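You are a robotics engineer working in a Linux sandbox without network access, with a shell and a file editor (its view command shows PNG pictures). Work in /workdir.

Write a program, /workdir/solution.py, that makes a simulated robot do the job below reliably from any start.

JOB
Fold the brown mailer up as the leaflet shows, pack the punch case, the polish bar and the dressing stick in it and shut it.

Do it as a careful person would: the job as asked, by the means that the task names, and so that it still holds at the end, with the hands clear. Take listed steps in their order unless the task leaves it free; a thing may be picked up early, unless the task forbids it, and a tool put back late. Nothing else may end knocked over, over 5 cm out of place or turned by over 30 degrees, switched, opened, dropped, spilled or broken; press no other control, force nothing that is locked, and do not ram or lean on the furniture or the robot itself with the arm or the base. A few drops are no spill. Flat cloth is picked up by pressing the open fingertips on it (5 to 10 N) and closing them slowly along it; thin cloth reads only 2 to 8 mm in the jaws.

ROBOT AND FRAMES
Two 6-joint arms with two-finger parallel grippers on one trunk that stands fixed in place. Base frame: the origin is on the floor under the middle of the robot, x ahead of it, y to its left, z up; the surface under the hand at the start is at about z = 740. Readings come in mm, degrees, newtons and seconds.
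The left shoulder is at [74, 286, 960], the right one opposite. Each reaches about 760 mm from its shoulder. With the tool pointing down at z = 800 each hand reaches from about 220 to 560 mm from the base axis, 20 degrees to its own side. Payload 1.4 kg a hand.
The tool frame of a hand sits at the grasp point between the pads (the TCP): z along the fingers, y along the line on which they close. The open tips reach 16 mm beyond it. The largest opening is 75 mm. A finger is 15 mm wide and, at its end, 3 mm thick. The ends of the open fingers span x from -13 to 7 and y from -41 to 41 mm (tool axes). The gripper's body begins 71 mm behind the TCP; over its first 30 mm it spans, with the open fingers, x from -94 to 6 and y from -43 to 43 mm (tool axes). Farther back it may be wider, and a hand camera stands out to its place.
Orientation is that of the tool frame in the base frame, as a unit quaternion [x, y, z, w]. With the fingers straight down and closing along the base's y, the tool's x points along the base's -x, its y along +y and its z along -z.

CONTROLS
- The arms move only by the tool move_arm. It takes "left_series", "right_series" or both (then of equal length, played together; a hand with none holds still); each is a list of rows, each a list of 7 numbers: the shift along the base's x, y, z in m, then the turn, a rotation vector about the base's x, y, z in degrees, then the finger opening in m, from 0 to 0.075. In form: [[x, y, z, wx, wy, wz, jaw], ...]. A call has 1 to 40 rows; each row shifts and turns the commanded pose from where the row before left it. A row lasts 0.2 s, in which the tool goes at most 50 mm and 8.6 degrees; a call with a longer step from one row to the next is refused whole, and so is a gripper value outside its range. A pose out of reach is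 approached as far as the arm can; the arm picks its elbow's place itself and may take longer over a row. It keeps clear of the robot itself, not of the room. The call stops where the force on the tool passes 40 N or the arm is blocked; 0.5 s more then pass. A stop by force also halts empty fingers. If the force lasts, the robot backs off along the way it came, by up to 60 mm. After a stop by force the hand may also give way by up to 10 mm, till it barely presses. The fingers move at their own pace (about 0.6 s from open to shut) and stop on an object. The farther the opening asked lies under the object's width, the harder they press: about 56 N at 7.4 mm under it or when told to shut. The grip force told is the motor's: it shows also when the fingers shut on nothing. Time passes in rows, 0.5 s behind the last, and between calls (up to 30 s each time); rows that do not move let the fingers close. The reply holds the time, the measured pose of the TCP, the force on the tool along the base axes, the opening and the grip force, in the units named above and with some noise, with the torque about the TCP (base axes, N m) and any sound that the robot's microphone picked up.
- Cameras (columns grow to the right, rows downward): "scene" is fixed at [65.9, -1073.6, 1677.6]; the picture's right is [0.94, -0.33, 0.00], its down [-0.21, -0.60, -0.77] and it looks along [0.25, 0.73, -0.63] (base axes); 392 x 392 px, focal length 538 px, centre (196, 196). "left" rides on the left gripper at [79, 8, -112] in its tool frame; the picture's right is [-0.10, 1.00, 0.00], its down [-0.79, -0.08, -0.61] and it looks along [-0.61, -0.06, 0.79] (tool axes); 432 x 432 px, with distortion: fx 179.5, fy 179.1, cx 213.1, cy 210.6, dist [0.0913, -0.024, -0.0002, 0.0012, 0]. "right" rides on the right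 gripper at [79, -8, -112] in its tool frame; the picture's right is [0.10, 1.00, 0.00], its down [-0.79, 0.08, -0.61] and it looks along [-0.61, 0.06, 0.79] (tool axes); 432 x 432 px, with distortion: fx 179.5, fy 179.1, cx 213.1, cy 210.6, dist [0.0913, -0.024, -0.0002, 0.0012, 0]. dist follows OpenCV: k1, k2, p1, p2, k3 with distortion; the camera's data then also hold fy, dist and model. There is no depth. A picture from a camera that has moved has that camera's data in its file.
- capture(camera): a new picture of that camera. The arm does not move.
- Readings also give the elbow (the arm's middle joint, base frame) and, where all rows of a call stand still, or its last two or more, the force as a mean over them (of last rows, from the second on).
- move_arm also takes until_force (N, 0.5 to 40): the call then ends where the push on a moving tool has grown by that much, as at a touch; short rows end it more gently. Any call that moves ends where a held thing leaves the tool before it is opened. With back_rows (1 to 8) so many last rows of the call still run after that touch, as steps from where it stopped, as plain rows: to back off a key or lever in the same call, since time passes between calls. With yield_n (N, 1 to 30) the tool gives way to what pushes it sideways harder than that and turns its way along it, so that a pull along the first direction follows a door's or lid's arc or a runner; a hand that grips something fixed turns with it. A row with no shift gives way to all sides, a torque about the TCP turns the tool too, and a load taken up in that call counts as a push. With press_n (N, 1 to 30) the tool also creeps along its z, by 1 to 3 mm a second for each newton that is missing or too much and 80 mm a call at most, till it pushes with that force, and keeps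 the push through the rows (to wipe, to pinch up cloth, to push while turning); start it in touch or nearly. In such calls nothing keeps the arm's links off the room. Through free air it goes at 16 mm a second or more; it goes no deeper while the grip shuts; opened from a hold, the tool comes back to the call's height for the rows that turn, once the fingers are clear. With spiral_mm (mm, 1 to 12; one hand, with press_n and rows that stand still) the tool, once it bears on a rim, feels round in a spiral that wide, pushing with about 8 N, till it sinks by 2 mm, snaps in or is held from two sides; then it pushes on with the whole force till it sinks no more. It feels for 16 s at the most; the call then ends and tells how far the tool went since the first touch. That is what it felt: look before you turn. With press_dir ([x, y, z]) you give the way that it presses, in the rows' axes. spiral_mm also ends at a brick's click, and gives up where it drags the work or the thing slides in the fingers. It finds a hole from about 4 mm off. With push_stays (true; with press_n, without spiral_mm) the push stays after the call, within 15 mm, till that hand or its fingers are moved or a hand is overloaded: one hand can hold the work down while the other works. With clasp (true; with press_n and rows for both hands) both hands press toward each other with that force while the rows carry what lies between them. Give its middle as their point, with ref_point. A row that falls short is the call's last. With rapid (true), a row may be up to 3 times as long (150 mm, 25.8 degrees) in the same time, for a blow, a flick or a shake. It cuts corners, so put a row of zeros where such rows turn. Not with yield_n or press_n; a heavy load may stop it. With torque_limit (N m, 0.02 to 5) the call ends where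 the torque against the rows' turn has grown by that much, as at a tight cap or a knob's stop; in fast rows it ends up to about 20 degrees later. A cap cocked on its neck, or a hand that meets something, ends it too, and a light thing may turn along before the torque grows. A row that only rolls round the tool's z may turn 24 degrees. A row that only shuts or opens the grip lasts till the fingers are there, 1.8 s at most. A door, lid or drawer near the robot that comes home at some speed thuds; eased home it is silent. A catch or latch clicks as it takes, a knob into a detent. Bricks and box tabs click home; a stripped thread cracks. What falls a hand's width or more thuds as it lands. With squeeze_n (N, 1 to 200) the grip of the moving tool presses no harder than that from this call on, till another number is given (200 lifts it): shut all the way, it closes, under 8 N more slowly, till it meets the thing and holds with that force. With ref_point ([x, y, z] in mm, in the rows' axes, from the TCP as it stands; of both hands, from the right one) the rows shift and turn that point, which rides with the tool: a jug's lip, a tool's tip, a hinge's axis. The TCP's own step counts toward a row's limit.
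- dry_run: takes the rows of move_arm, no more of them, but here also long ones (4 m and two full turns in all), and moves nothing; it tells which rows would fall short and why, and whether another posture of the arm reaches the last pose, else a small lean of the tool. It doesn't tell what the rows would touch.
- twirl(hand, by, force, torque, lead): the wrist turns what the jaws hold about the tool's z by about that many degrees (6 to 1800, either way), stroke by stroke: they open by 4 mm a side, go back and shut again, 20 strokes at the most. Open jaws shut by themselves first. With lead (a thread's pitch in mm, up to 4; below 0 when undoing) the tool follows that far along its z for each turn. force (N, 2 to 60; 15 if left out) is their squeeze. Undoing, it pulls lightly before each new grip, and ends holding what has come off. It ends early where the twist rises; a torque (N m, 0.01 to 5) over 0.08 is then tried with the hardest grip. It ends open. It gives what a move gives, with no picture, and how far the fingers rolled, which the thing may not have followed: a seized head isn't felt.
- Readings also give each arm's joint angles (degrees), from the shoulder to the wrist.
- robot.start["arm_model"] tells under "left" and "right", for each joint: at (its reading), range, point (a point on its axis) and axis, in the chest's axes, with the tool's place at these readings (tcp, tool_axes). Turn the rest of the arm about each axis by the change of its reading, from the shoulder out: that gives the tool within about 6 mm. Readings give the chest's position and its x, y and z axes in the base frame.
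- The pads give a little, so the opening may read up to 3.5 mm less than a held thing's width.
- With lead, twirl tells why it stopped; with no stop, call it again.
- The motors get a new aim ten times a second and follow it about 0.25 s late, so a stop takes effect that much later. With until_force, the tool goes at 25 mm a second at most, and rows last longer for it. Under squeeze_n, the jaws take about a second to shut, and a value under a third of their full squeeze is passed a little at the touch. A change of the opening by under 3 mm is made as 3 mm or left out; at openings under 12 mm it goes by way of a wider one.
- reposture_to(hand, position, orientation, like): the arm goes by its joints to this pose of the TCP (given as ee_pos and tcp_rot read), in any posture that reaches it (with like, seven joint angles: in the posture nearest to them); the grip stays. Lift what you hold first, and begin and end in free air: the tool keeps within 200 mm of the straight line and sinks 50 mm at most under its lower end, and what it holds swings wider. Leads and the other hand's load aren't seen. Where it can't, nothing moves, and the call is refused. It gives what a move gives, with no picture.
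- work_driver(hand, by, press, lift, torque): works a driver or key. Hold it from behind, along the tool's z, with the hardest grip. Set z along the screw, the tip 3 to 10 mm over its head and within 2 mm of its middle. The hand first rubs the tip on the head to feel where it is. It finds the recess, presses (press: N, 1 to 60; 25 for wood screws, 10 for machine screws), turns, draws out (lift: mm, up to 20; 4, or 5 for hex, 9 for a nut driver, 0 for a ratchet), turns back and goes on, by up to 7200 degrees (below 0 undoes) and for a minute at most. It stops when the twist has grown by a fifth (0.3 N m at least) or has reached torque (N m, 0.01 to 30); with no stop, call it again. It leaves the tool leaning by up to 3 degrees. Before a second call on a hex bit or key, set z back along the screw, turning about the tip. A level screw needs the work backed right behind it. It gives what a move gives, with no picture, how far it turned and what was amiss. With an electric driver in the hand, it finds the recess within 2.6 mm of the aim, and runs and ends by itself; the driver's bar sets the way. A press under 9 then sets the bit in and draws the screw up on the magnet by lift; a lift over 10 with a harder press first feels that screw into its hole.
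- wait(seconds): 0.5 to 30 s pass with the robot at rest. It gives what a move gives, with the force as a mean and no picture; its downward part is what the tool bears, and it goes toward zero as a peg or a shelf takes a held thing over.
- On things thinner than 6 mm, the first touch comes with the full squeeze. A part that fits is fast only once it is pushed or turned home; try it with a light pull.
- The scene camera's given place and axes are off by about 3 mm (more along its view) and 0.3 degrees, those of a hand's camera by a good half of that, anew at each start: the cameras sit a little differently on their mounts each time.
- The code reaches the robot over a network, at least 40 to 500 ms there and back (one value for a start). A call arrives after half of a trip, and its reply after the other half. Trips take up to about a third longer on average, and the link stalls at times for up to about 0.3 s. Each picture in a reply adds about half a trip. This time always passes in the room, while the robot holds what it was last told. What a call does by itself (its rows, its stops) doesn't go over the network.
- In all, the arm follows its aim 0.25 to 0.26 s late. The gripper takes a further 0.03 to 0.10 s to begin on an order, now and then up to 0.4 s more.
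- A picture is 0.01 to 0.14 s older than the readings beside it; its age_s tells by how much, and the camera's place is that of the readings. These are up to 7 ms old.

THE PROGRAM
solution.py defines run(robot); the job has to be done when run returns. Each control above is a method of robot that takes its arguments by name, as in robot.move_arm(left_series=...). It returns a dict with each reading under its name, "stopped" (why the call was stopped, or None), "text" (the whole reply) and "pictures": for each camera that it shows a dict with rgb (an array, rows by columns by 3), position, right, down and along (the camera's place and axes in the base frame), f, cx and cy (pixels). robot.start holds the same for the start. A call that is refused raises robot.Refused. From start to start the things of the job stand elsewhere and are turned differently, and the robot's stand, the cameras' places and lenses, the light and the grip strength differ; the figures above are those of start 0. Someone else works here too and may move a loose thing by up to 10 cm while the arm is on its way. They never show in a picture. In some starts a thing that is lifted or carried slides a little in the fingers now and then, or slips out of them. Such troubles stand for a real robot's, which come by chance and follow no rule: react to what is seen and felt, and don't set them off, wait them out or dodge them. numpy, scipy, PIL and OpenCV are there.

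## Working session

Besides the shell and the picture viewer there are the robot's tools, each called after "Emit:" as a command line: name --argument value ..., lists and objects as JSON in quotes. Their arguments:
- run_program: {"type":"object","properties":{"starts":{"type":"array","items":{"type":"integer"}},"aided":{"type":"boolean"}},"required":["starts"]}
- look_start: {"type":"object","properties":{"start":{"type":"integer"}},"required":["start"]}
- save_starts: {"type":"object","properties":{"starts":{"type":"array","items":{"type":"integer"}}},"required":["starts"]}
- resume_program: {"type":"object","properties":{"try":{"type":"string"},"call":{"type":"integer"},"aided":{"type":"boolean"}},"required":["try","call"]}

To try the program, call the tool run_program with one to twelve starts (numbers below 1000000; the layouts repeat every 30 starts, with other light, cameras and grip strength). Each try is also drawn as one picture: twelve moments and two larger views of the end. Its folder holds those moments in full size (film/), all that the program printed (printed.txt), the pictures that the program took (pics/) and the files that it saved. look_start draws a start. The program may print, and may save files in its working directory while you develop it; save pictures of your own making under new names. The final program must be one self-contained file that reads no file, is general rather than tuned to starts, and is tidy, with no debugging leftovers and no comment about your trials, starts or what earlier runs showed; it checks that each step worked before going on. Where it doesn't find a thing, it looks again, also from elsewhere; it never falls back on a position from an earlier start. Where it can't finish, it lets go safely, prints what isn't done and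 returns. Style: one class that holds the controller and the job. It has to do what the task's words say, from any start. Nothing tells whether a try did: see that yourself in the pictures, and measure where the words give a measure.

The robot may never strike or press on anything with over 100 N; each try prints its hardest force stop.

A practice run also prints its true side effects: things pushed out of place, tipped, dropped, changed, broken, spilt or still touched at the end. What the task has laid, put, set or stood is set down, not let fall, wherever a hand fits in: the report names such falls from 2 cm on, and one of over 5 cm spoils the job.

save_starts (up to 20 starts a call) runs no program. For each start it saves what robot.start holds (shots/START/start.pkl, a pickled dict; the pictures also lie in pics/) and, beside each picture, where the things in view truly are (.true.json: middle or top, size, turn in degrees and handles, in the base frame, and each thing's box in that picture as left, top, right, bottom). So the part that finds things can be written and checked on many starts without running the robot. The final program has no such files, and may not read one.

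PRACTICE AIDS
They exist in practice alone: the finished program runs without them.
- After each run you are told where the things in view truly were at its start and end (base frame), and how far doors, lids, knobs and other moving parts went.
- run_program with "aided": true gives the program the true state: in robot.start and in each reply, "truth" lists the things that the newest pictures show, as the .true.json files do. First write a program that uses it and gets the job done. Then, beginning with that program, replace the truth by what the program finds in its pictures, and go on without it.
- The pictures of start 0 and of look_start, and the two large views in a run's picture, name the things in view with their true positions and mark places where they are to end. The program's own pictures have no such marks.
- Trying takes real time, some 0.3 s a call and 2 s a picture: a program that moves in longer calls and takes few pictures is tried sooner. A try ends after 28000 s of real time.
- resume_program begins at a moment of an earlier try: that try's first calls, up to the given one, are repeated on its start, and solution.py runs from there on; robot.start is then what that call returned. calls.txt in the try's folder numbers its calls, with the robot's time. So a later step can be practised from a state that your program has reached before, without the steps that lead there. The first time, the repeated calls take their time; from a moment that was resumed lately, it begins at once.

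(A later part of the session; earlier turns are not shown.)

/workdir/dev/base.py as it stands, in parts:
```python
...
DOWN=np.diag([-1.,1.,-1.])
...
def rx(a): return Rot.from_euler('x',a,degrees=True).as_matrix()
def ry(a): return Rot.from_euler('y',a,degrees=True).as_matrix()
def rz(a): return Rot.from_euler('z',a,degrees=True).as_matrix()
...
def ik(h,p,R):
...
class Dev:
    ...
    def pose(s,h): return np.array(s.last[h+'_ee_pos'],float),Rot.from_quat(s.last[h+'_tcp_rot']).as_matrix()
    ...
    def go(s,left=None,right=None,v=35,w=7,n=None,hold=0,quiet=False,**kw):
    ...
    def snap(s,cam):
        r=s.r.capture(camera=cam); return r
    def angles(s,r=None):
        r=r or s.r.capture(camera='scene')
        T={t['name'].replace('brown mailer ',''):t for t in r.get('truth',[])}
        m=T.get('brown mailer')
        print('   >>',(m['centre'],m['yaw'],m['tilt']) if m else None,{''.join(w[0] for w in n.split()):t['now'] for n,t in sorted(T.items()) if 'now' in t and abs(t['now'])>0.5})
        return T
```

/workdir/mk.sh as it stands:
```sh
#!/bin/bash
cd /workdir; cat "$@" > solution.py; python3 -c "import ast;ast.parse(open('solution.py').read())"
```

```bash
cd /workdir && cat > dev/e1.py <<'EOF'
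def run(robot):
    d=Dev(robot); import pickle; log=[]
    def shot(h):
        r=d.snap(h); log.append((h,d.last,r))
    d.go(left=([250,350,1000],DOWN))
    for p,R in [([560,-20,1000],rz(30)@ry(-50)@DOWN),([680,20,1040],rz(25)@ry(-80)@DOWN),([690,0,980],rz(25)@ry(-80)@DOWN),([700,-40,1000],rz(15)@ry(-80)@DOWN),([560,-20,1000],rz(30)@ry(-50)@DOWN),
       ([400,-100,950],rz(21)@DOWN),([380,0,900],rz(21)@DOWN),([420,-150,850],rz(21)@DOWN),([330,-130,850],rz(21)@DOWN),([300,-20,850],rz(21)@DOWN),([400,-20,850],rz(21)@DOWN),([520,0,900],rz(21)@ry(-30)@DOWN),([580,20,900],rz(21)@ry(-45)@DOWN),([560,-80,900],rz(21)@ry(-30)@DOWN)]:
        q=ik('right',p,R); print(q)
        if q is not None: d.go(right=(p,R),hold=2); shot('right')
    for i in range(3): d.go(right=(None,None))
    pickle.dump(log,open('log.pkl','wb'))
EOF
./mk.sh dev/base.py dev/e1.py
```

```text
(no output)
```

Emit:
run_program --starts '[0]' --aided true

```text
start 0: the program ran to its end; ended at 32 s after 32 calls; force stops 0; side effects: none; picture: runs/004_start0/film.png
truly, at the start (base frame, mm): brown mailer middle [332.0, -8.0, 741.0], turned -69.0 degrees; punch case middle [407.0, 297.0, 748.0], turned 33.0 degrees; brown mailer inside top [336.0, -7.0, 743.0], turned -69.0 degrees; polish bar middle [504.0, -263.0, 748.0], turned 91.0 degrees; dressing stick middle [567.0, -447.0, 748.0], turned 46.0 degrees; brown mailer right wall top middle [394.0, -171.0, 741.0], turned to 0.0 degrees (shut 90.0, open 0.0); brown mailer right inner wall middle [408.0, -208.0, 741.0], turned to 0.0 degrees (shut 90.0, open 0.0); brown mailer right front ear middle [287.0, -155.0, 741.0], turned to -0.0 degrees (shut 90.0, open 0.0); brown mailer right outer wall middle [380.0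, -134.0, 741.0], turned to -0.0 degrees (shut 90.0, open 0.0); brown mailer left outer wall middle [284.0, 118.0, 741.0], turned to -0.0 degrees (shut 90.0, open 0.0); brown mailer left front ear middle [201.0, 72.0, 741.0], turned to -0.0 degrees (shut 90.0, open 0.0); brown mailer front wall middle [243.0, -42.0, 741.0], turned to -0.0 degrees (shut 90.0, open 0.0); brown mailer left wall top middle [269.0, 155.0, 741.0], turned to 0.0 degrees (shut 90.0, open 0.0); brown mailer right back ear middle [463.0, -88.0, 741.0], turned to 0.0 degrees (shut 90.0, open 0.0); brown mailer left back ear middle [376.0, 139.0, 741.0], turned to 0.0 degrees (shut 90.0, open 0.0); brown mailer left inner wall middle [255.0, 192.0, 741.0], turned to 0.0 degrees (shut 90.0, open 0.0)
truly, at the end (base frame, mm): brown mailer middle [332.0, -8.0, 741.0], turned -69.0 degrees; punch case middle [407.0, 297.0, 748.0], turned 33.0 degrees; brown mailer inside top [336.0, -7.0, 743.0], turned -69.0 degrees; polish bar middle [504.0, -263.0, 748.0], turned 91.0 degrees; dressing stick middle [567.0, -447.0, 748.0], turned 46.0 degrees; brown mailer right lid wing middle [549.0, -47.0, 741.0], turned to 0.0 degrees (shut 90.0, open 0.0); brown mailer right back ear middle [463.0, -88.0, 741.0], turned to 0.0 degrees (shut 90.0, open 0.0); brown mailer lid middle [509.0, 60.0, 741.0], turned to -0.0 degrees (shut 90.0, open 0.0); brown mailer back wall middle [421.0, 26.0, 741.0], turned to -0.0 degrees (shut 90.0, open 0.0); brown mailer tuck flap middle [593.0, 92.0, 741.0], turned to -0.0 degrees (shut 90.0, open 0.0); leaflet middle [787.0, -44.0, 873.0], turned -89.0 degrees; brown mailer right outer wall middle [380.0, -134.0, 741.0], turned to -0.0 degrees (shut 90.0, open 0.0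); brown mailer right wall top middle [394.0, -171.0, 741.0], turned to 0.0 degrees (shut 90.0, open 0.0); brown mailer right inner wall middle [408.0, -208.0, 741.0], turned to 0.0 degrees (shut 90.0, open 0.0); brown mailer left inner wall middle [255.0, 192.0, 741.0], turned to 0.0 degrees (shut 90.0, open 0.0); brown mailer left lid wing middle [468.0, 166.0, 741.0], turned to 0.0 degrees (shut 90.0, open 0.0)
truly, parts that move: brown mailer right wall top turns from 90 (shut) to 0 (open) degrees: 0 at the start, 0 to 0 on the way, 0 at the end; brown mailer right inner wall turns from 90 (shut) to 0 (open) degrees: 0 at the start, 0 to 0 on the way, 0 at the end; brown mailer right front ear turns from 90 (shut) to 0 (open) degrees: -0 at the start, -0 to -0 on the way, -0 at the end; brown mailer right outer wall turns from 90 (shut) to 0 (open) degrees: -0 at the start, -0 to -0 on the way, -0 at the end; brown mailer left outer wall turns from 90 (shut) to 0 (open) degrees: -0 at the start, -0 to -0 on the way, -0 at the end; brown mailer left front ear turns from 90 (shut) to 0 (open) degrees: -0 at the start, -0 to -0 on the way, -0 at the end; brown mailer front wall turns from 90 (shut) to 0 (open) degrees: -0 at the start, -0 to -0 on the way, -0 at the end; brown mailer left wall top turns from 90 (shut) to 0 (open) degrees: 0 at the start, 0 to 0 on the way, 0 at the end
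t2.4 left p[248.7 352.3 998.5] err[-1.3  2.3 -1.5] [0.9 0.  0.1] F[-3.4, -1.6, -2.9] jaw 74.9
[29.1 33.4 68.7 28.  89.3 -0.6]
t5.2 right p[558.7 -23.8 998.4] err[-1.3 -3.8 -1.6] [-0.1  0.4 -0.4] F[-2.4, -2.4, -1.2] jaw 74.9
[28.  48.2 58.  -6.2 92.9  0.5]
t7.2 right p[ 675.5   21.  1043.2] err[-4.5  1.   3.2] [-0.3  0.2  0.4] F[-3.8, -2.3, 0.2] jaw 74.9
[ 25.6  50.7  67.3 -18.   90.6   0.1]
t8.7 right p[690.9  -0.6 986. ] err[ 0.9 -0.6  6. ] [-0.  -0.  -0.2] F[-2.2, 0.6, 0.3] jaw 74.9
[ 24.2  48.1  67.4 -15.3  99.    1.6]
t10.1 right p[702.4 -39.2 993.7] err[ 2.4  0.8 -6.3] [-0.5  0.4  0.1] F[1.7, 0.2, -0.3] jaw 74.9
[29.1 33.4 68.7 28.  89.3 -0.6]
t12.2 right p[561.1 -22.5 992.8] err[ 1.1 -2.5 -7.2] [-0.3  0.8 -0.4] F[-0.7, 0.8, -1.4] jaw 74.9
[29.5 39.2 58.6 82.1 90.   8.5]
t14.8 right p[ 402.3 -101.2  953.1] err[ 2.3 -1.2  3.1] [-0.1 -0.5 -0. ] F[0.4, 0.4, -0.2] jaw 74.9
[41.2 52.  47.7 80.3 90.  20.2]
t16.7 right p[378.7  -1.6 903.6] err[-1.3 -1.6  3.6] [ 0.  -0.1  0.1] F[-4.1, -3.7, -1.5] jaw 74.9
[22.5 40.6 79.3 60.1 90.   1.5]
t18.8 right p[ 421.7 -151.9  847.3] err[ 1.7 -1.9 -2.7] [-0.5  0.4 -0.3] F[1.6, 1.2, -1.4] jaw 74.9
[ 30.8  25.6 103.4  51.   90.    9.8]
t20.4 right p[ 334.8 -131.6  848.8] err[ 4.8 -1.6 -1.2] [-0.4  0.2 -0. ] F[2.3, 1.0, -1.0] jaw 74.9
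[46.5 34.9 88.9 56.2 90.  25.5]
t22.3 right p[302.2 -20.2 853.5] err[ 2.2 -0.2  3.5] [ 0.2 -0.2  0.1] F[-1.9, -2.3, 0.8] jaw 74.9
[37.8 53.3 56.7 70.  90.  16.8]
t24.2 right p[400.2 -18.6 853.6] err[0.2 1.4 3.6] [ 0.2 -0.4 -0.2] F[-4.5, -3.6, -1.5] jaw 74.9
[34.2 48.2 56.8 45.7 96.5 11.5]
t26.2 right p[516.6  -0.5 897.6] err[-3.4 -0.5 -2.4] [-0.2  0.8 -0.2] F[-0.9, -0.6, -0.9] jaw 74.9
[33.3 50.4 59.5 25.8 98.7  8.8]
t27.9 right p[579.   22.5 908.8] err[-1.   2.5  8.8] [ 0.5 -0.1  0.1] F[5.8, 4.1, 1.2] jaw 74.9
[24.  46.8 59.5 43.8 91.5  2.6]
t29.6 right p[561.5 -80.9 896.8] err[ 1.5 -0.9 -3.2] [ 0.1 -0.  -0.3] F[3.8, 1.8, 0.7] jaw 74.9
t30.4 right p[561.5 -80.9 896.7] err[ 1.5 -0.9 -3.3] [ 0.1 -0.  -0.3] F[3.0, 1.3, 1.6] jaw 74.9
t31.2 right p[561.5 -80.9 896.7] err[ 1.5 -0.9 -3.3] [ 0.1 -0.  -0.3] F[2.5, 2.3, -0.2] jaw 74.9
t32.0 right p[561.5 -80.9 896.7] err[ 1.5 -0.9 -3.3] [ 0.1 -0.  -0.3] F[2.3, 0.3, -0.6] jaw 74.9
```

```bash
cd /workdir; ls runs/004_start0 ; python3 -c "
import cv2,numpy as np,pickle
L=pickle.load(open('runs/004_start0/log.pkl','rb'))
ims=[L[i][2]['pictures']['right']['rgb'][::-1,::-1,::-1][130:,40:400] for i in (1,2)]
cv2.imwrite('v/a.png',cv2.resize(np.hstack(ims),None,fx=2.7,fy=2.7,interpolation=cv2.INTER_CUBIC))
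print(L[5][2]['pictures']['right'].keys(), L[5][2]['taken'])
for t in L[-1][2]['truth']+L[2][2]['truth']:
    if 'tuck' in t['name'] or 'leaf' in t['name']: print(t)
"
```

```text
calls.txt
film
film.png
log.pkl
pics
printed.txt
solution.py
dict_keys(['position', 'right', 'down', 'along', 'f', 'cx', 'cy', 'fy', 'dist', 'model', 'age_s', 'rgb']) 
{'name': 'brown mailer tuck flap', 'centre': [593.0, 92.0, 741.0], 'handles': [[616.0, 101.0, 741.0]], 'moves': 'turns', 'axis': [0.36, -0.93, 0.0], 'pivot': [562.0, 80.0, 741.0], 'now': -0.0, 'shut_open': [90.0, 0.0]}
{'name': 'leaflet', 'centre': [787.0, -44.0, 873.0], 'size': [420.0, 193.0, 265.0], 'yaw': -89.0, 'tilt': 0, 'foot_top_z': [740.0, 1005.0]}
{'name': 'leaflet', 'centre': [787.0, -44.0, 873.0], 'size': [420.0, 193.0, 265.0], 'yaw': -89.0, 'tilt': 0, 'foot_top_z': [740.0, 1005.0]}
{'name': 'brown mailer tuck flap', 'centre': [593.0, 92.0, 741.0], 'handles': [[616.0, 101.0, 741.0]], 'moves': 'turns', 'axis': [0.36, -0.93, 0.0], 'pivot': [562.0, 80.0, 741.0], 'now': -0.0, 'shut_open': [90.0, 0.0]}
```

View /workdir/v/a.png

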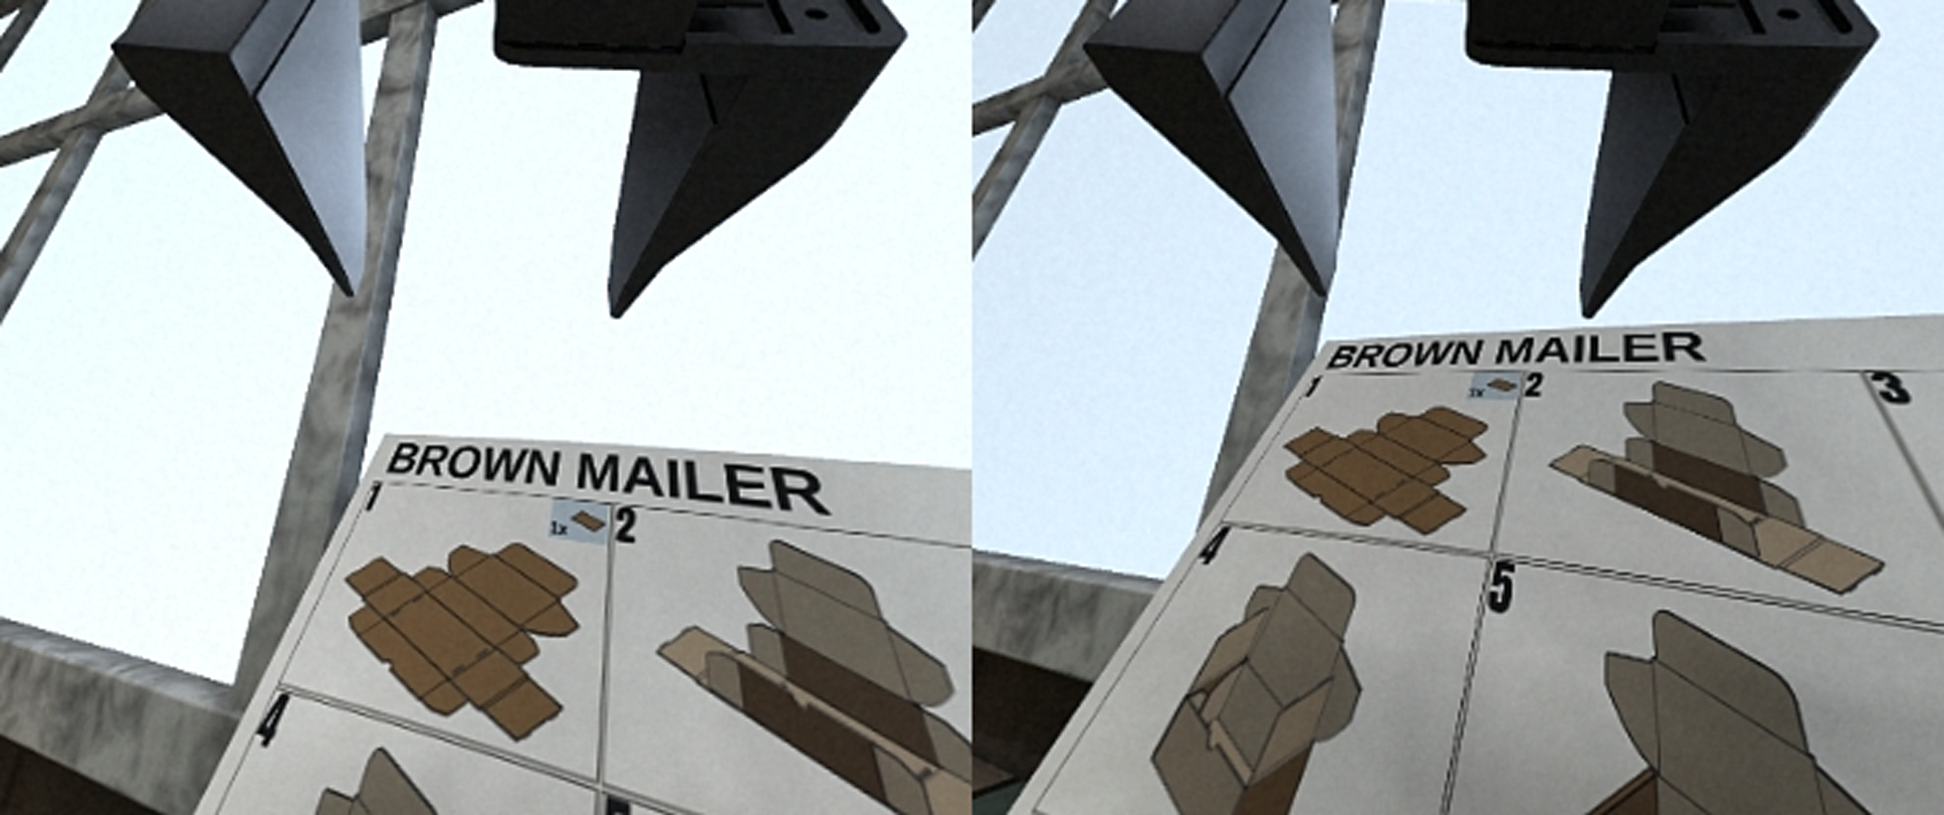

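```bash
cd /workdir; python3 -c "
import cv2,numpy as np,pickle
L=pickle.load(open('runs/004_start0/log.pkl','rb'))
print(len(L))
ims=[L[i][2]['pictures']['right']['rgb'][::-1,::-1,::-1][180:400,90:370] for i in (0,11,12,13)]
cv2.imwrite('v/a.png',cv2.resize(np.vstack([np.hstack(ims[:2]),np.hstack(ims[2:])]),None,fx=3,fy=3,interpolation=cv2.INTER_CUBIC))
ims=[L[i][2]['pictures']['right']['rgb'][::-1,::-1,::-1] for i in range(5,11)]
cv2.imwrite('v/b.png',np.vstack([np.hstack(ims[:3]),np.hstack(ims[3:])]))
"
```

```text
14
```

View /workdir/v/a.png

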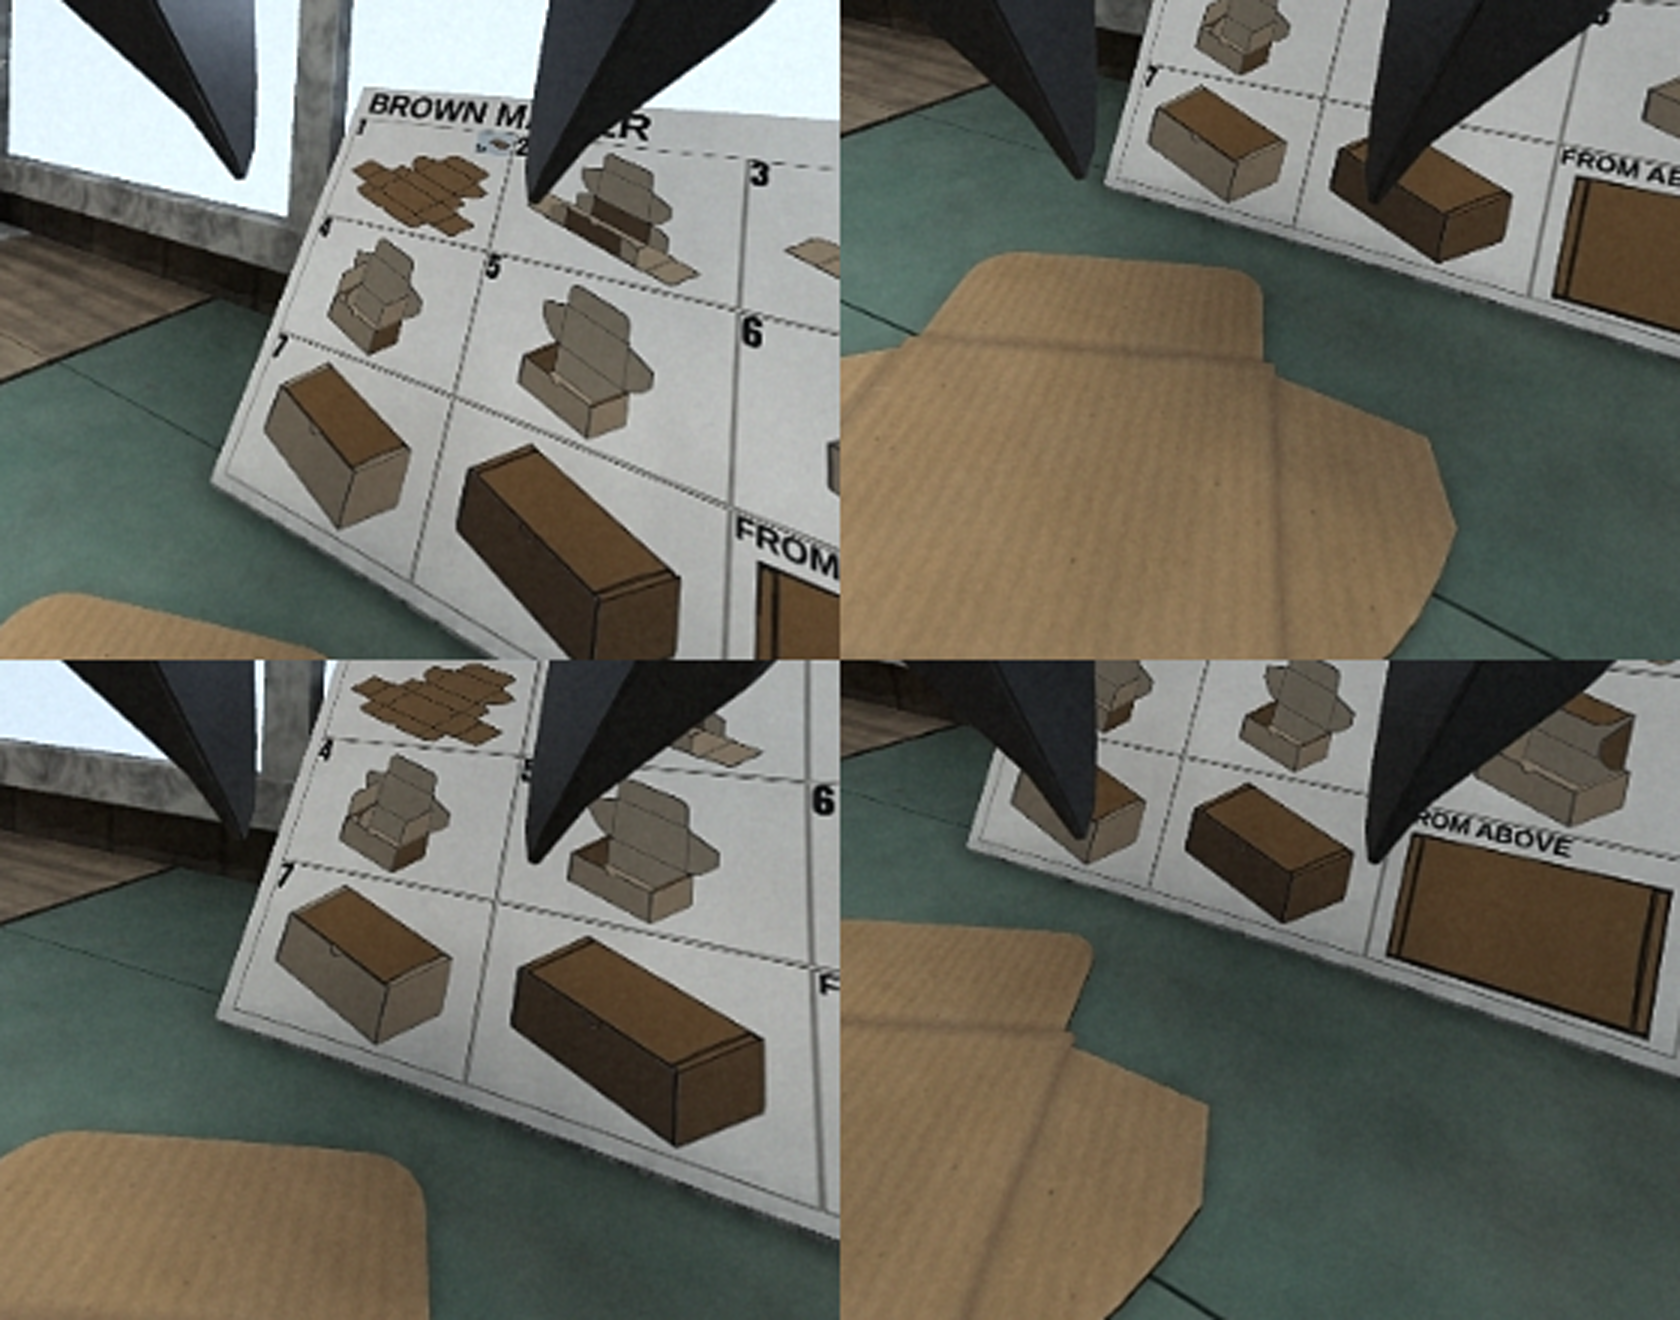

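View /workdir/v/b.png

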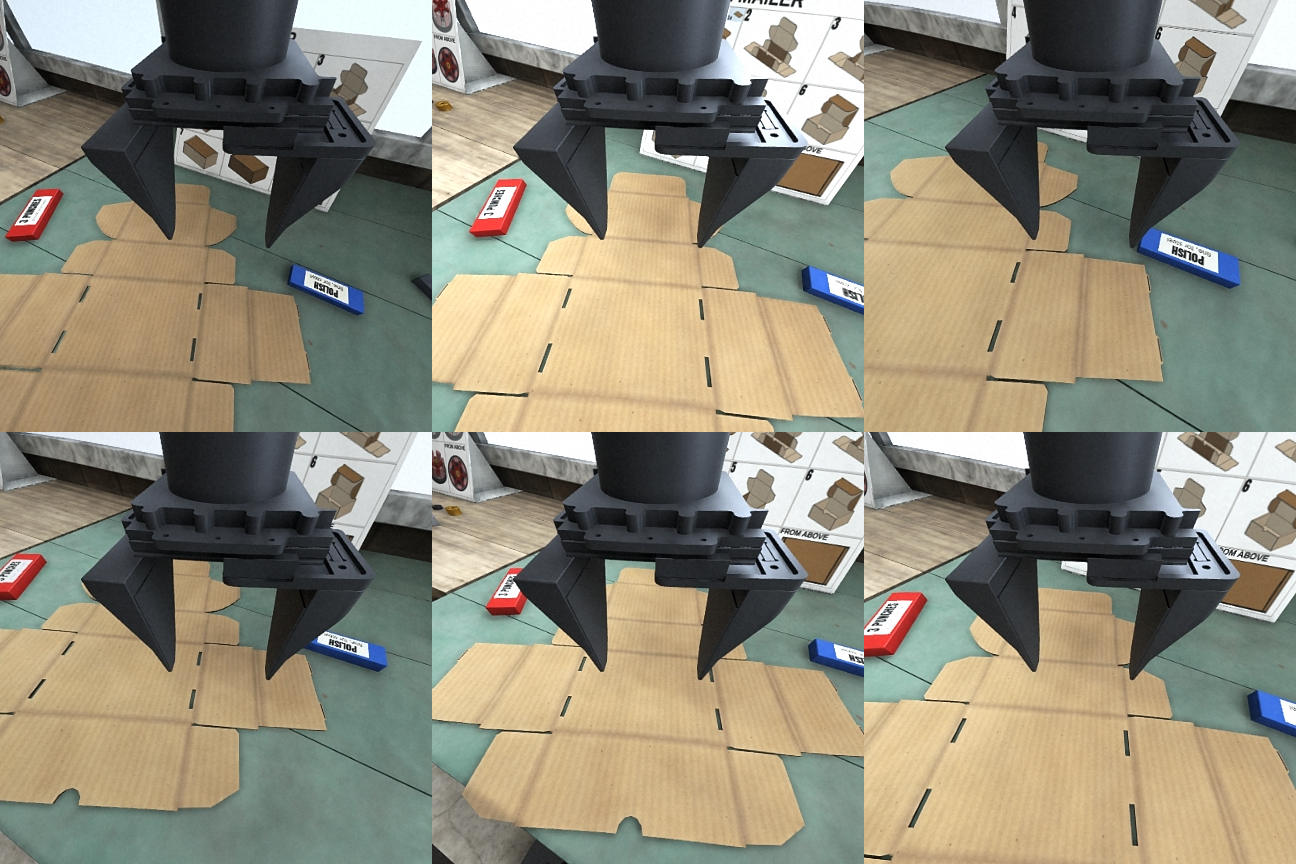

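```bash
cd /workdir; cat > dev/vis0.py <<'EOF'
import cv2,numpy as np,pickle
from scipy.spatial.transform import Rotation as Rot
def project(pic,P):
    d=np.asarray(P,float)-pic['position']
    z=d@pic['along']; zz=np.maximum(z,1e-3); x=d@pic['right']/zz; y=d@pic['down']/zz
    k=pic.get('dist',np.zeros(5)); r2=np.minimum(x*x+y*y,3.2); g=1+k[0]*r2+k[1]*r2*r2
    xd=x*g+2*k[2]*x*y+k[3]*(r2+2*x*x); yd=y*g+k[2]*(r2+2*y*y)+2*k[3]*x*y
    return np.stack([pic['f']*xd+pic['cx'],pic.get('fy',pic['f'])*yd+pic['cy']],-1)
def ortho(pic,c,yaw,z,xr,yr,sc):
    xs=np.arange(xr[1],xr[0],-1/sc); ys=np.arange(yr[1],yr[0],-1/sc)
    X,Y=np.meshgrid(xs,ys,indexing='ij'); a=np.radians(yaw)
    P=np.stack([c[0]+X*np.cos(a)-Y*np.sin(a),c[1]+X*np.sin(a)+Y*np.cos(a),0*X+z],-1)
    uv=project(pic,P).astype(np.float32)
    return cv2.remap(pic['rgb'][...,::-1].copy(),uv[...,0],uv[...,1],cv2.INTER_CUBIC)
def grid(im,xr,yr,sc,step=50):
    for x in range(int(np.ceil(xr[0]/step))*step,xr[1],step):
        v=int((xr[1]-x)*sc); cv2.line(im,(0,v),(im.shape[1],v),(0,0,255),1); cv2.putText(im,str(x),(2,v-2),0,0.4,(255,255,255),1)
    for y in range(int(np.ceil(yr[0]/step))*step,yr[1],step):
        u=int((yr[1]-y)*sc); cv2.line(im,(u,0),(u,im.shape[0]),(0,0,255),1); cv2.putText(im,str(y),(u+2,10),0,0.4,(255,255,255),1)
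    return im
EOF
python3 -c "
exec(open('dev/vis0.py').read())
L=pickle.load(open('runs/004_start0/log.pkl','rb'))
xr,yr,sc=(-160,340),(-280,280),1.5
d=pickle.load(open('shots/0/start.pkl','rb'))
d27=pickle.load(open('shots/27/start.pkl','rb'))
ims=[ortho(L[i][2]['pictures']['right'],(332,-8),21,743,xr,yr,sc) for i in (6,9,11)]+[ortho(d27['pictures']['scene'],(372,45),1,743,xr,yr,sc)]
ims=[grid(i,xr,yr,sc) for i in ims]
cv2.imwrite('v/a.png',np.vstack([np.hstack(ims[:2]),np.hstack(ims[2:])]))
"
```

```text
(no output)
```

View /workdir/v/a.png

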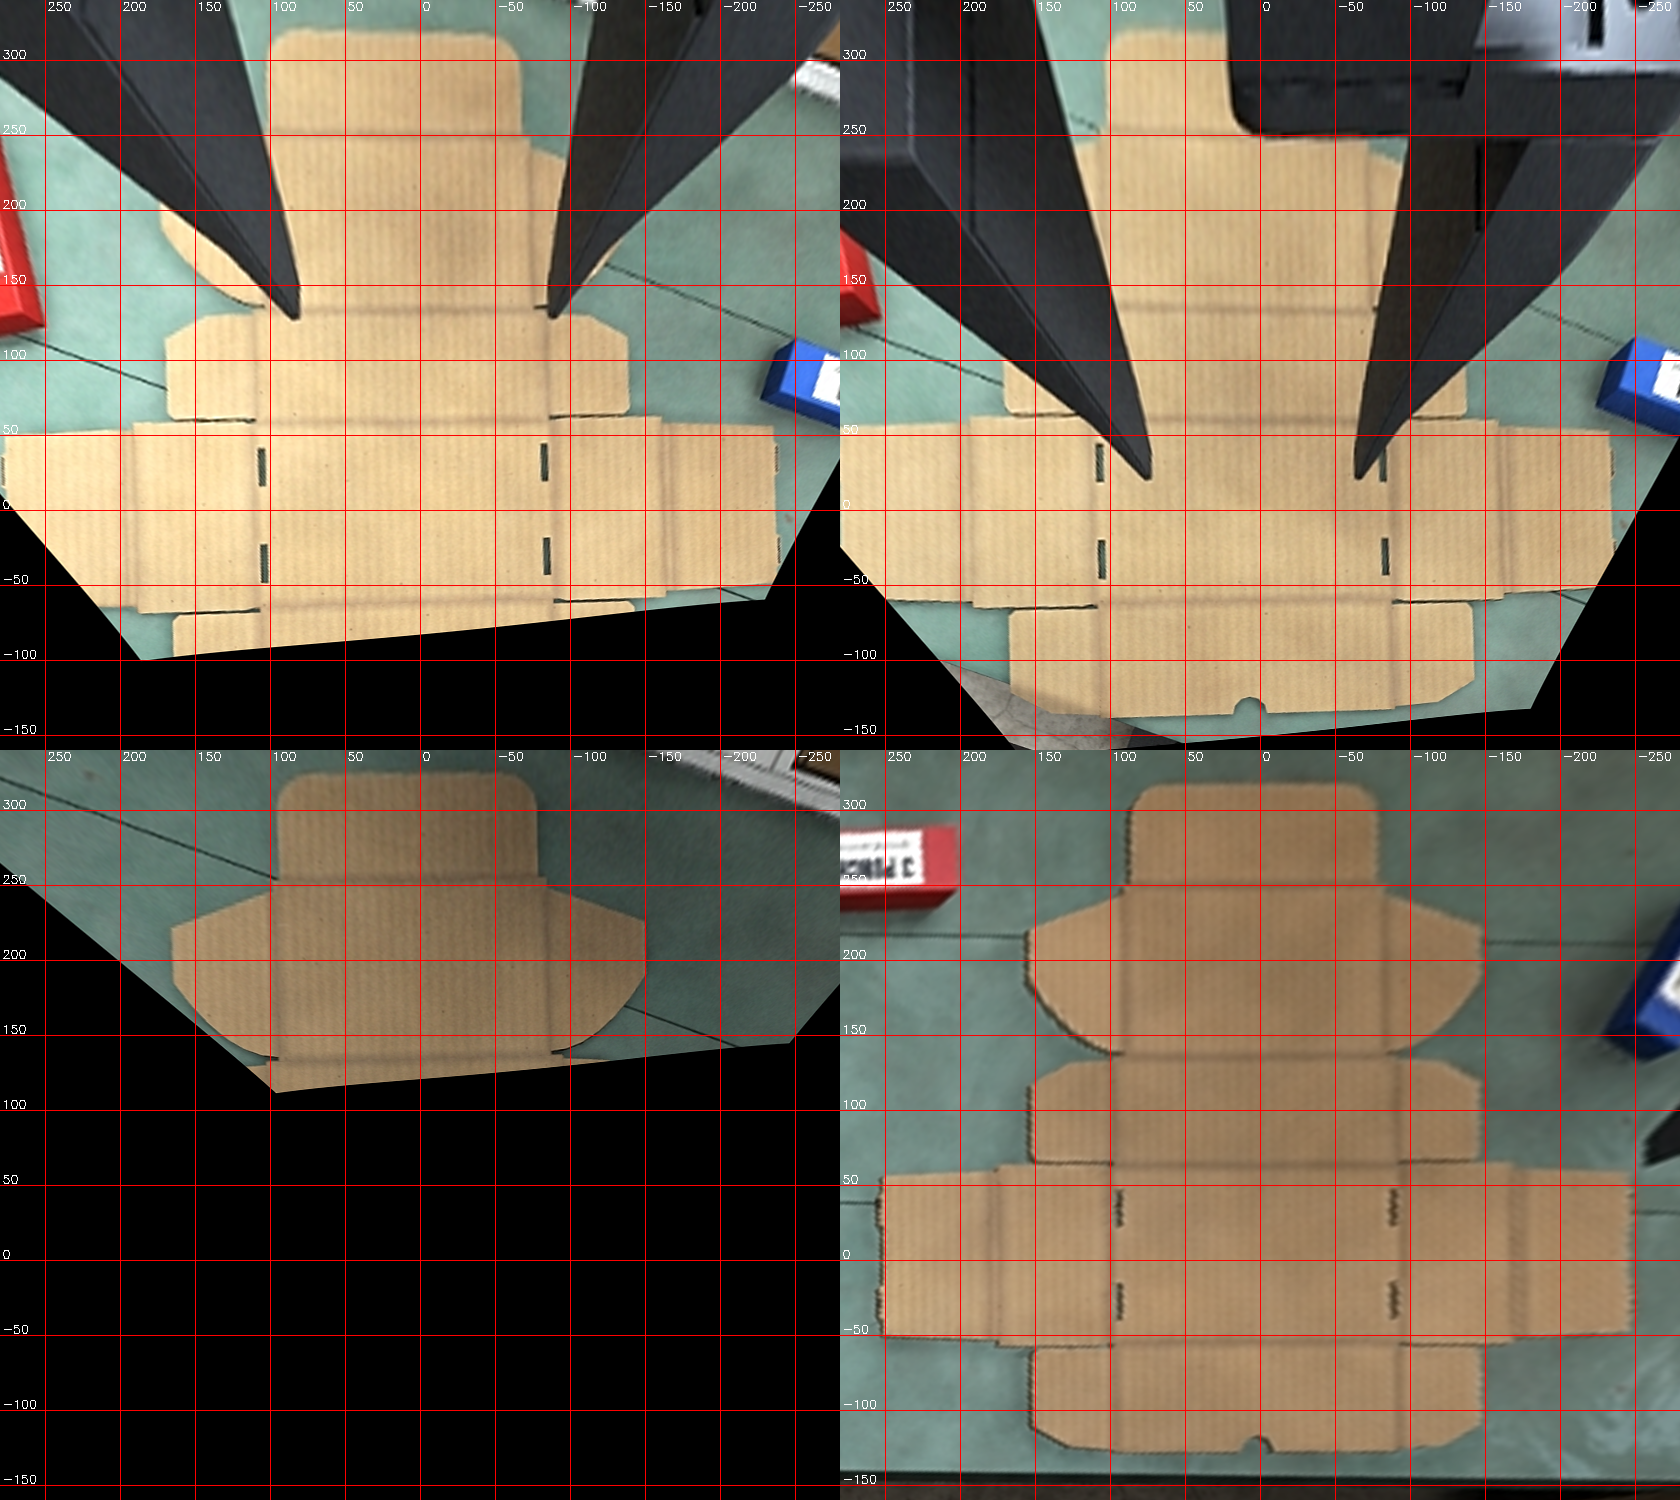

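```bash
cd /workdir
cat >> dev/base.py <<'EOF'
    def frame(s,T=None):
        T=T or {t['name']:t for t in s.r.start['truth']}
        m=T['brown mailer']; s.c=np.array(m['centre'][:2]+[740.]); s.M=rz(m['yaw']+90)
    def tip(s,p,R=None,jaw=None,fy=0):
        R=s.M@(np.eye(3) if R is None else R)@DOWN
        return (s.c+s.M@np.array(p,float)-R@[0,fy,16],R,jaw)
    def where(s,h,fy=0):
        p,R=s.pose(h); return s.M.T@(p+R@[0,fy,16]-s.c)
EOF
cat > dev/e2.py <<'EOF'
def run(robot):
    d=Dev(robot); d.frame()
    d.go(left=d.tip([0,-20,120],rz(-90),0),right=d.tip([0,-300,120],rx(30),0))
    d.go(left=d.tip([0,-20,25],rz(-90),0),right=d.tip([0,-275,25],rx(30),0))
    d.snap('left'); d.snap('right')
    d.go(left=d.tip([0,-20,-20],rz(-90)),v=4,until_force=8); print(d.where('left'))
    d.go(left=(None,None),hold=3,press_n=10,push_stays=True); print(d.where('left'))
    d.go(right=d.tip([0,-275,-20],rx(30)),v=4,until_force=5); print(d.where('right'))
    d.snap('left'); d.snap('right')
    z=d.where('right')[2]
    for y in (-265,-255,-248,-242,-236):
        d.go(right=d.tip([0,y,z-1],rx(30)),v=4); print(d.where('right'))
        d.angles(d.snap('left'))
    for a in (3,6,10,15,20):
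        d.go(right=d.tip([0,-98-138*np.cos(np.radians(a)),z+138*np.sin(np.radians(a))],rx(30)),v=4); print(d.where('right'))
        d.angles(d.snap('left'))
    d.snap('scene')
EOF
./mk.sh dev/base.py dev/e2.py
cat > mont.py <<'EOF'
import sys,glob,cv2,numpy as np
# mont.py run cam [cols scale crop(x0,y0,x1,y1) first last]
run=sorted(glob.glob(f'runs/{sys.argv[1]}*'))[-1]; cam=sys.argv[2]
kw=dict(a.split('=') for a in sys.argv[3:])
fs=sorted(glob.glob(f'{run}/pics/*_{cam}.png')) if cam!='film' else sorted(glob.glob(f'{run}/film/*.png'))
if 'n' in kw:
    ns=set(int(x) for x in kw['n'].split(',')); fs=[f for f in fs if int(f.split('/')[-1].split('_')[0]) in ns]
if 'r' in kw:
    a,b=map(int,kw['r'].split(',')); fs=[f for f in fs if a<=int(f.split('/')[-1].split('_')[0])<=b]
if 'last' in kw: fs=fs[-int(kw['last']):]
ims=[]
for f in fs:
    im=cv2.imread(f)
    if 'left' in f or 'right' in f: im=im[::-1,::-1].copy()
    if cam=='*': im=cv2.resize(im,(432,432))
    if 'c' in kw: x0,y0,x1,y1=map(int,kw['c'].split(',')); im=im[y0:y1,x0:x1]
    s=float(kw.get('s',1)); im=cv2.resize(im,None,fx=s,fy=s,interpolation=cv2.INTER_CUBIC if s>1 else cv2.INTER_AREA)
    cv2.putText(im,f.split('/')[-1][:-4],(3,14),0,0.5,(0,255,255),1); ims.append(im)
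k=int(kw.get('k',4))
while len(ims)%k: ims.append(0*ims[0])
out=np.vstack([np.hstack(ims[i:i+k]) for i in range(0,len(ims),k)]); cv2.imwrite(kw.get('o','v/a.png'),out); print(run,out.shape)
EOF
```

```text
(no output)
```

Emit:
run_program --starts '[27]' --aided true

```text
start 27: the program ran to its end; ended at 34 s after 30 calls; force stops 0; side effects: parcel is still touched; picture: runs/005_start27/film.png
truly, at the start (base frame, mm): brown mailer middle [372.0, 45.0, 741.0], turned -89.0 degrees; punch case middle [620.0, 321.0, 748.0], turned 93.0 degrees; brown mailer inside top [376.0, 45.0, 743.0], turned -89.0 degrees; polish bar middle [560.0, -230.0, 748.0], turned 149.0 degrees; dressing stick middle [361.0, -315.0, 748.0], turned -6.0 degrees; brown mailer right inner wall middle [376.0, -169.0, 741.0], turned to 0.0 degrees (shut 90.0, open 0.0); brown mailer right wall top middle [375.0, -130.0, 741.0], turned to 0.0 degrees (shut 90.0, open 0.0); brown mailer right outer wall middle [375.0, -90.0, 741.0], turned to -0.0 degrees (shut 90.0, open 0.0); brown mailer left front ear middle [276.0, 165.0, 741.0], turned to -0.0 degrees (shut 90.0, open 0.0); brown mailer left outer wall middle [370.0, 180.0, 741.0], turned to -0.0 degrees (shut 90.0, open 0.0); brown mailer right back ear middle [469.0, -75.0, 741.0], turned to 0.0 degrees (shut 90.0, open 0.0); brown mailer front wall middle [277.0, 43.0, 741.0], turned to -0.0 degrees (shut 90.0, open 0.0); brown mailer right front ear middle [280.0, -78.0, 741.0], turned to -0.0 degrees (shut 90.0, open 0.0); brown mailer left wall top middle [370.0, 220.0, 741.0], turned to 0.0 degrees (shut 90.0, open 0.0); brown mailer left inner wall middle [369.0, 259.0, 741.0], turned to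 0.0 degrees (shut 90.0, open 0.0); brown mailer left back ear middle [465.0, 168.0, 741.0], turned to 0.0 degrees (shut 90.0, open 0.0)
truly, at the end (base frame, mm): brown mailer middle [373.0, 45.0, 741.0], turned -89.0 degrees; punch case middle [620.0, 321.0, 748.0], turned 93.0 degrees; brown mailer inside top [377.0, 45.0, 743.0], turned -89.0 degrees; polish bar middle [560.0, -230.0, 748.0], turned 149.0 degrees; dressing stick middle [361.0, -315.0, 748.0], turned -6.0 degrees; brown mailer right inner wall middle [376.0, -169.0, 741.0], turned to -0.0 degrees (shut 90.0, open 0.0); brown mailer right wall top middle [376.0, -130.0, 741.0], turned to -0.0 degrees (shut 90.0, open 0.0); brown mailer back wall middle [468.0, 47.0, 741.0], turned to 0.0 degrees (shut 90.0, open 0.0); brown mailer front wall middle [277.0, 43.0, 741.0], turned to 0.0 degrees (shut 90.0, open 0.0); brown mailer right outer wall middle [375.0, -90.0, 741.0], turned to 0.0 degrees (shut 90.0, open 0.0); brown mailer right back ear middle [469.0, -75.0, 741.0], turned to 0.0 degrees (shut 90.0, open 0.0); brown mailer right front ear middle [281.0, -78.0, 742.0], turned to 0.0 degrees (shut 90.0, open 0.0); brown mailer left outer wall middle [370.0, 180.0, 741.0], turned to 0.0 degrees (shut 90.0, open 0.0); brown mailer left back ear middle [465.0, 168.0, 742.0], turned to 0.0 degrees (shut 90.0, open 0.0); brown mailer left front ear middle [276.0, 165.0, 742.0], turned to 0.0 degrees (shut 90.0, open 0.0); brown mailer lid middle [562.0, 48.0, 742.0], turned to -0.0 degrees (shut 90.0, open 0.0)
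truly, parts that move: brown mailer right inner wall turns from 90 (shut) to 0 (open) degrees: 0 at the start, 0 to 0 on the way, -0 at the end; brown mailer right wall top turns from 90 (shut) to 0 (open) degrees: 0 at the start, 0 to 0 on the way, -0 at the end; brown mailer right outer wall turns from 90 (shut) to 0 (open) degrees: -0 at the start, -0 to -0 on the way, 0 at the end; brown mailer left front ear turns from 90 (shut) to 0 (open) degrees: -0 at the start, -0 to -0 on the way, 0 at the end; brown mailer left outer wall turns from 90 (shut) to 0 (open) degrees: -0 at the start, -0 to -0 on the way, 0 at the end; brown mailer right back ear turns from 90 (shut) to 0 (open) degrees: 0 at the start, 0 to 0 on the way, 0 at the end; brown mailer front wall turns from 90 (shut) to 0 (open) degrees: -0 at the start, -0 to -0 on the way, 0 at the end; brown mailer right front ear turns from 90 (shut) to 0 (open) degrees: -0 at the start, -0 to -0 on the way, 0 at the end
ed by as much as was asked; the commanded pose now lies on the row's line, as far along as the tool got ["stopped in row 10 (left hand): the force on the tool changed by as much as was asked; the commanded pose now lies on the row's line, as far along as the tool got"]
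[  1.  -20.5   4.4]
t10.4 left p[373.7  24.5 759.7] err[ 0.3 -0.1 -0.7] [-0.1 -0.1  0. ] F[-1.1, 0.2, 6.7] jaw 0.0
[  1.4 -20.6   3.7]
t12.7 right p[ 380.2 -241.   762.9] err[0. 0. 0.] [0. 0. 0.] F[1.2, -0.9, -0.4] jaw 0.0
   !! stopped in row 7 (right hand): the force on the tool changed by as much as was asked; the commanded pose now lies on the row's line, as far along as the tool got ["stopped in row 7 (right hand): the force on the tool changed by as much as was asked; the commanded pose now lies on the row's line, as far along as the tool got"]
[   3.3 -278.2    9. ]
t15.5 right p[ 375.8 -228.   763.4] err[-1.  -0.   1.5] [ 0.   0.3 -0.1] F[-2.9, -0.7, 1.0] jaw 0.0
[  -1.  -265.     9.5]
   >> ([372.0, 45.0, 741.0], -89.0, 0) {}
t17.6 right p[ 376.  -219.1  763.6] err[-0.6 -1.1  1.7] [ 0.   0.5 -0. ] F[0.9, -0.6, 0.0] jaw 0.0
[  -0.7 -256.1    9.7]
   >> ([372.0, 45.0, 741.0], -89.0, 0) {}
t19.4 right p[ 375.8 -210.9  763.1] err[-0.7  0.1  1.2] [ 0.   0.7 -0.1] F[-3.0, -1.2, 0.7] jaw 0.0
[  -0.8 -247.9    9.2]
   >> ([373.0, 45.0, 741.0], -89.0, 0) {}
t21.1 right p[ 375.4 -205.4  762.7] err[-1.  -0.4  0.8] [ 0.   0.5 -0.2] F[1.5, -0.5, -0.8] jaw 0.0
[  -1.1 -242.4    8.8]
   >> ([373.0, 45.0, 741.0], -89.0, 0) {}
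t23.0 right p[ 375.5 -199.8  763.1] err[-0.8 -0.8  1.2] [ 0.   0.3 -0.1] F[1.1, 0.0, -1.0] jaw 0.0
[  -0.8 -236.8    9.2]
   >> ([373.0, 45.0, 741.0], -89.0, 0) {}
t25.0 right p[ 374.2 -198.5  769.3] err[-2.1  0.3 -0.8] [ 0.   0.6 -0.1] F[-1.1, -0.3, -1.7] jaw 0.0
[  -2.2 -235.5   15.4]
   >> ([373.0, 45.0, 741.0], -89.0, 0) {}
t26.9 right p[ 374.7 -198.5  776.9] err[-1.5 -0.3 -0.4] [ 0.   0.5 -0.2] F[-1.0, -0.1, -1.0] jaw 0.0
[  -1.6 -235.5   23. ]
   >> ([373.0, 45.0, 741.0], -89.0, 0) {}
t28.9 right p[ 374.5 -197.9  785.5] err[-1.7 -1.  -1.3] [ 0.   0.5 -0.2] F[0.7, -1.0, -1.3] jaw 0.0
[  -1.8 -234.9   31.6]
   >> ([373.0, 45.0, 741.0], -89.0, 0) {}
t31.0 right p[ 374.5 -194.6  797.7] err[-1.7 -0.3 -0.9] [ 0.1  0.6 -0.2] F[1.6, 0.8, -1.1] jaw 0.0
[  -1.8 -231.6   43.9]
   >> ([373.0, 45.0, 741.0], -89.0, 0) {}
t33.3 right p[ 374.2 -191.2  810.2] err[-1.9 -0.6  0.1] [ 0.1  0.6 -0.1] F[-2.4, -0.9, -1.9] jaw 0.0
[  -2.  -228.2   56.4]
   >> ([373.0, 45.0, 741.0], -89.0, 0) {}
```

```bash
cd /workdir; python3 mont.py 005 left r=1,24 c=100,140,330,330 s=2 k=4; ls runs/005*/pics | grep png | tr '\n' ' '; head -12 runs/005*/printed.txt | cut -c1-200
```

```text
runs/005_start27 (760, 1840, 3)
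000_left.png 000_right.png 000_scene.png 003_left.png 005_right.png 010_left.png 011_right.png 014_left.png 016_left.png 018_left.png 021_left.png 023_left.png 025_left.png 028_left.png 030_left.png 032_left.png 035_left.png 036_scene.png t3.3 left p[372.1  26.9 876.9] err[-0.2  1.9  0.9] [-0.1  0.1  0.1] F[-6.4, 6.7, -0.8] jaw 0.0
t3.3 right p[ 377.8 -261.9  877.3] err[0.4 1.1 3.4] [-0.2 -0.5 -0.2] F[-0.1, 1.2, 0.4] jaw 0.0
t4.8 left p[375.8  24.5 783.9] err[ 3.5 -0.5  2.9] [-0.2 -0.1  0.1] F[-1.0, -1.4, 1.3] jaw 0.0
t4.8 right p[ 380.4 -240.8  782. ] err[ 3.5 -2.8  3.1] [-0.2 -0.3 -0.1] F[-4.5, -0.8, 1.6] jaw 0.0
t8.8 left p[373.4  24.6 760.4] err[0. 0. 0.] [0. 0. 0.] F[-0.5, 1.1, 0.3] jaw 0.0
   !! stopped in row 10 (left hand): the force on the tool changed by as much as was asked; the commanded pose now lies on the row's line, as far along as the tool got ["stopped in row 10 (left hand):
[  1.  -20.5   4.4]
t10.4 left p[373.7  24.5 759.7] err[ 0.3 -0.1 -0.7] [-0.1 -0.1  0. ] F[-1.1, 0.2, 6.7] jaw 0.0
[  1.4 -20.6   3.7]
t12.7 right p[ 380.2 -241.   762.9] err[0. 0. 0.] [0. 0. 0.] F[1.2, -0.9, -0.4] jaw 0.0
   !! stopped in row 7 (right hand): the force on the tool changed by as much as was asked; the commanded pose now lies on the row's line, as far along as the tool got ["stopped in row 7 (right hand):
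[   3.3 -278.2    9. ]
```

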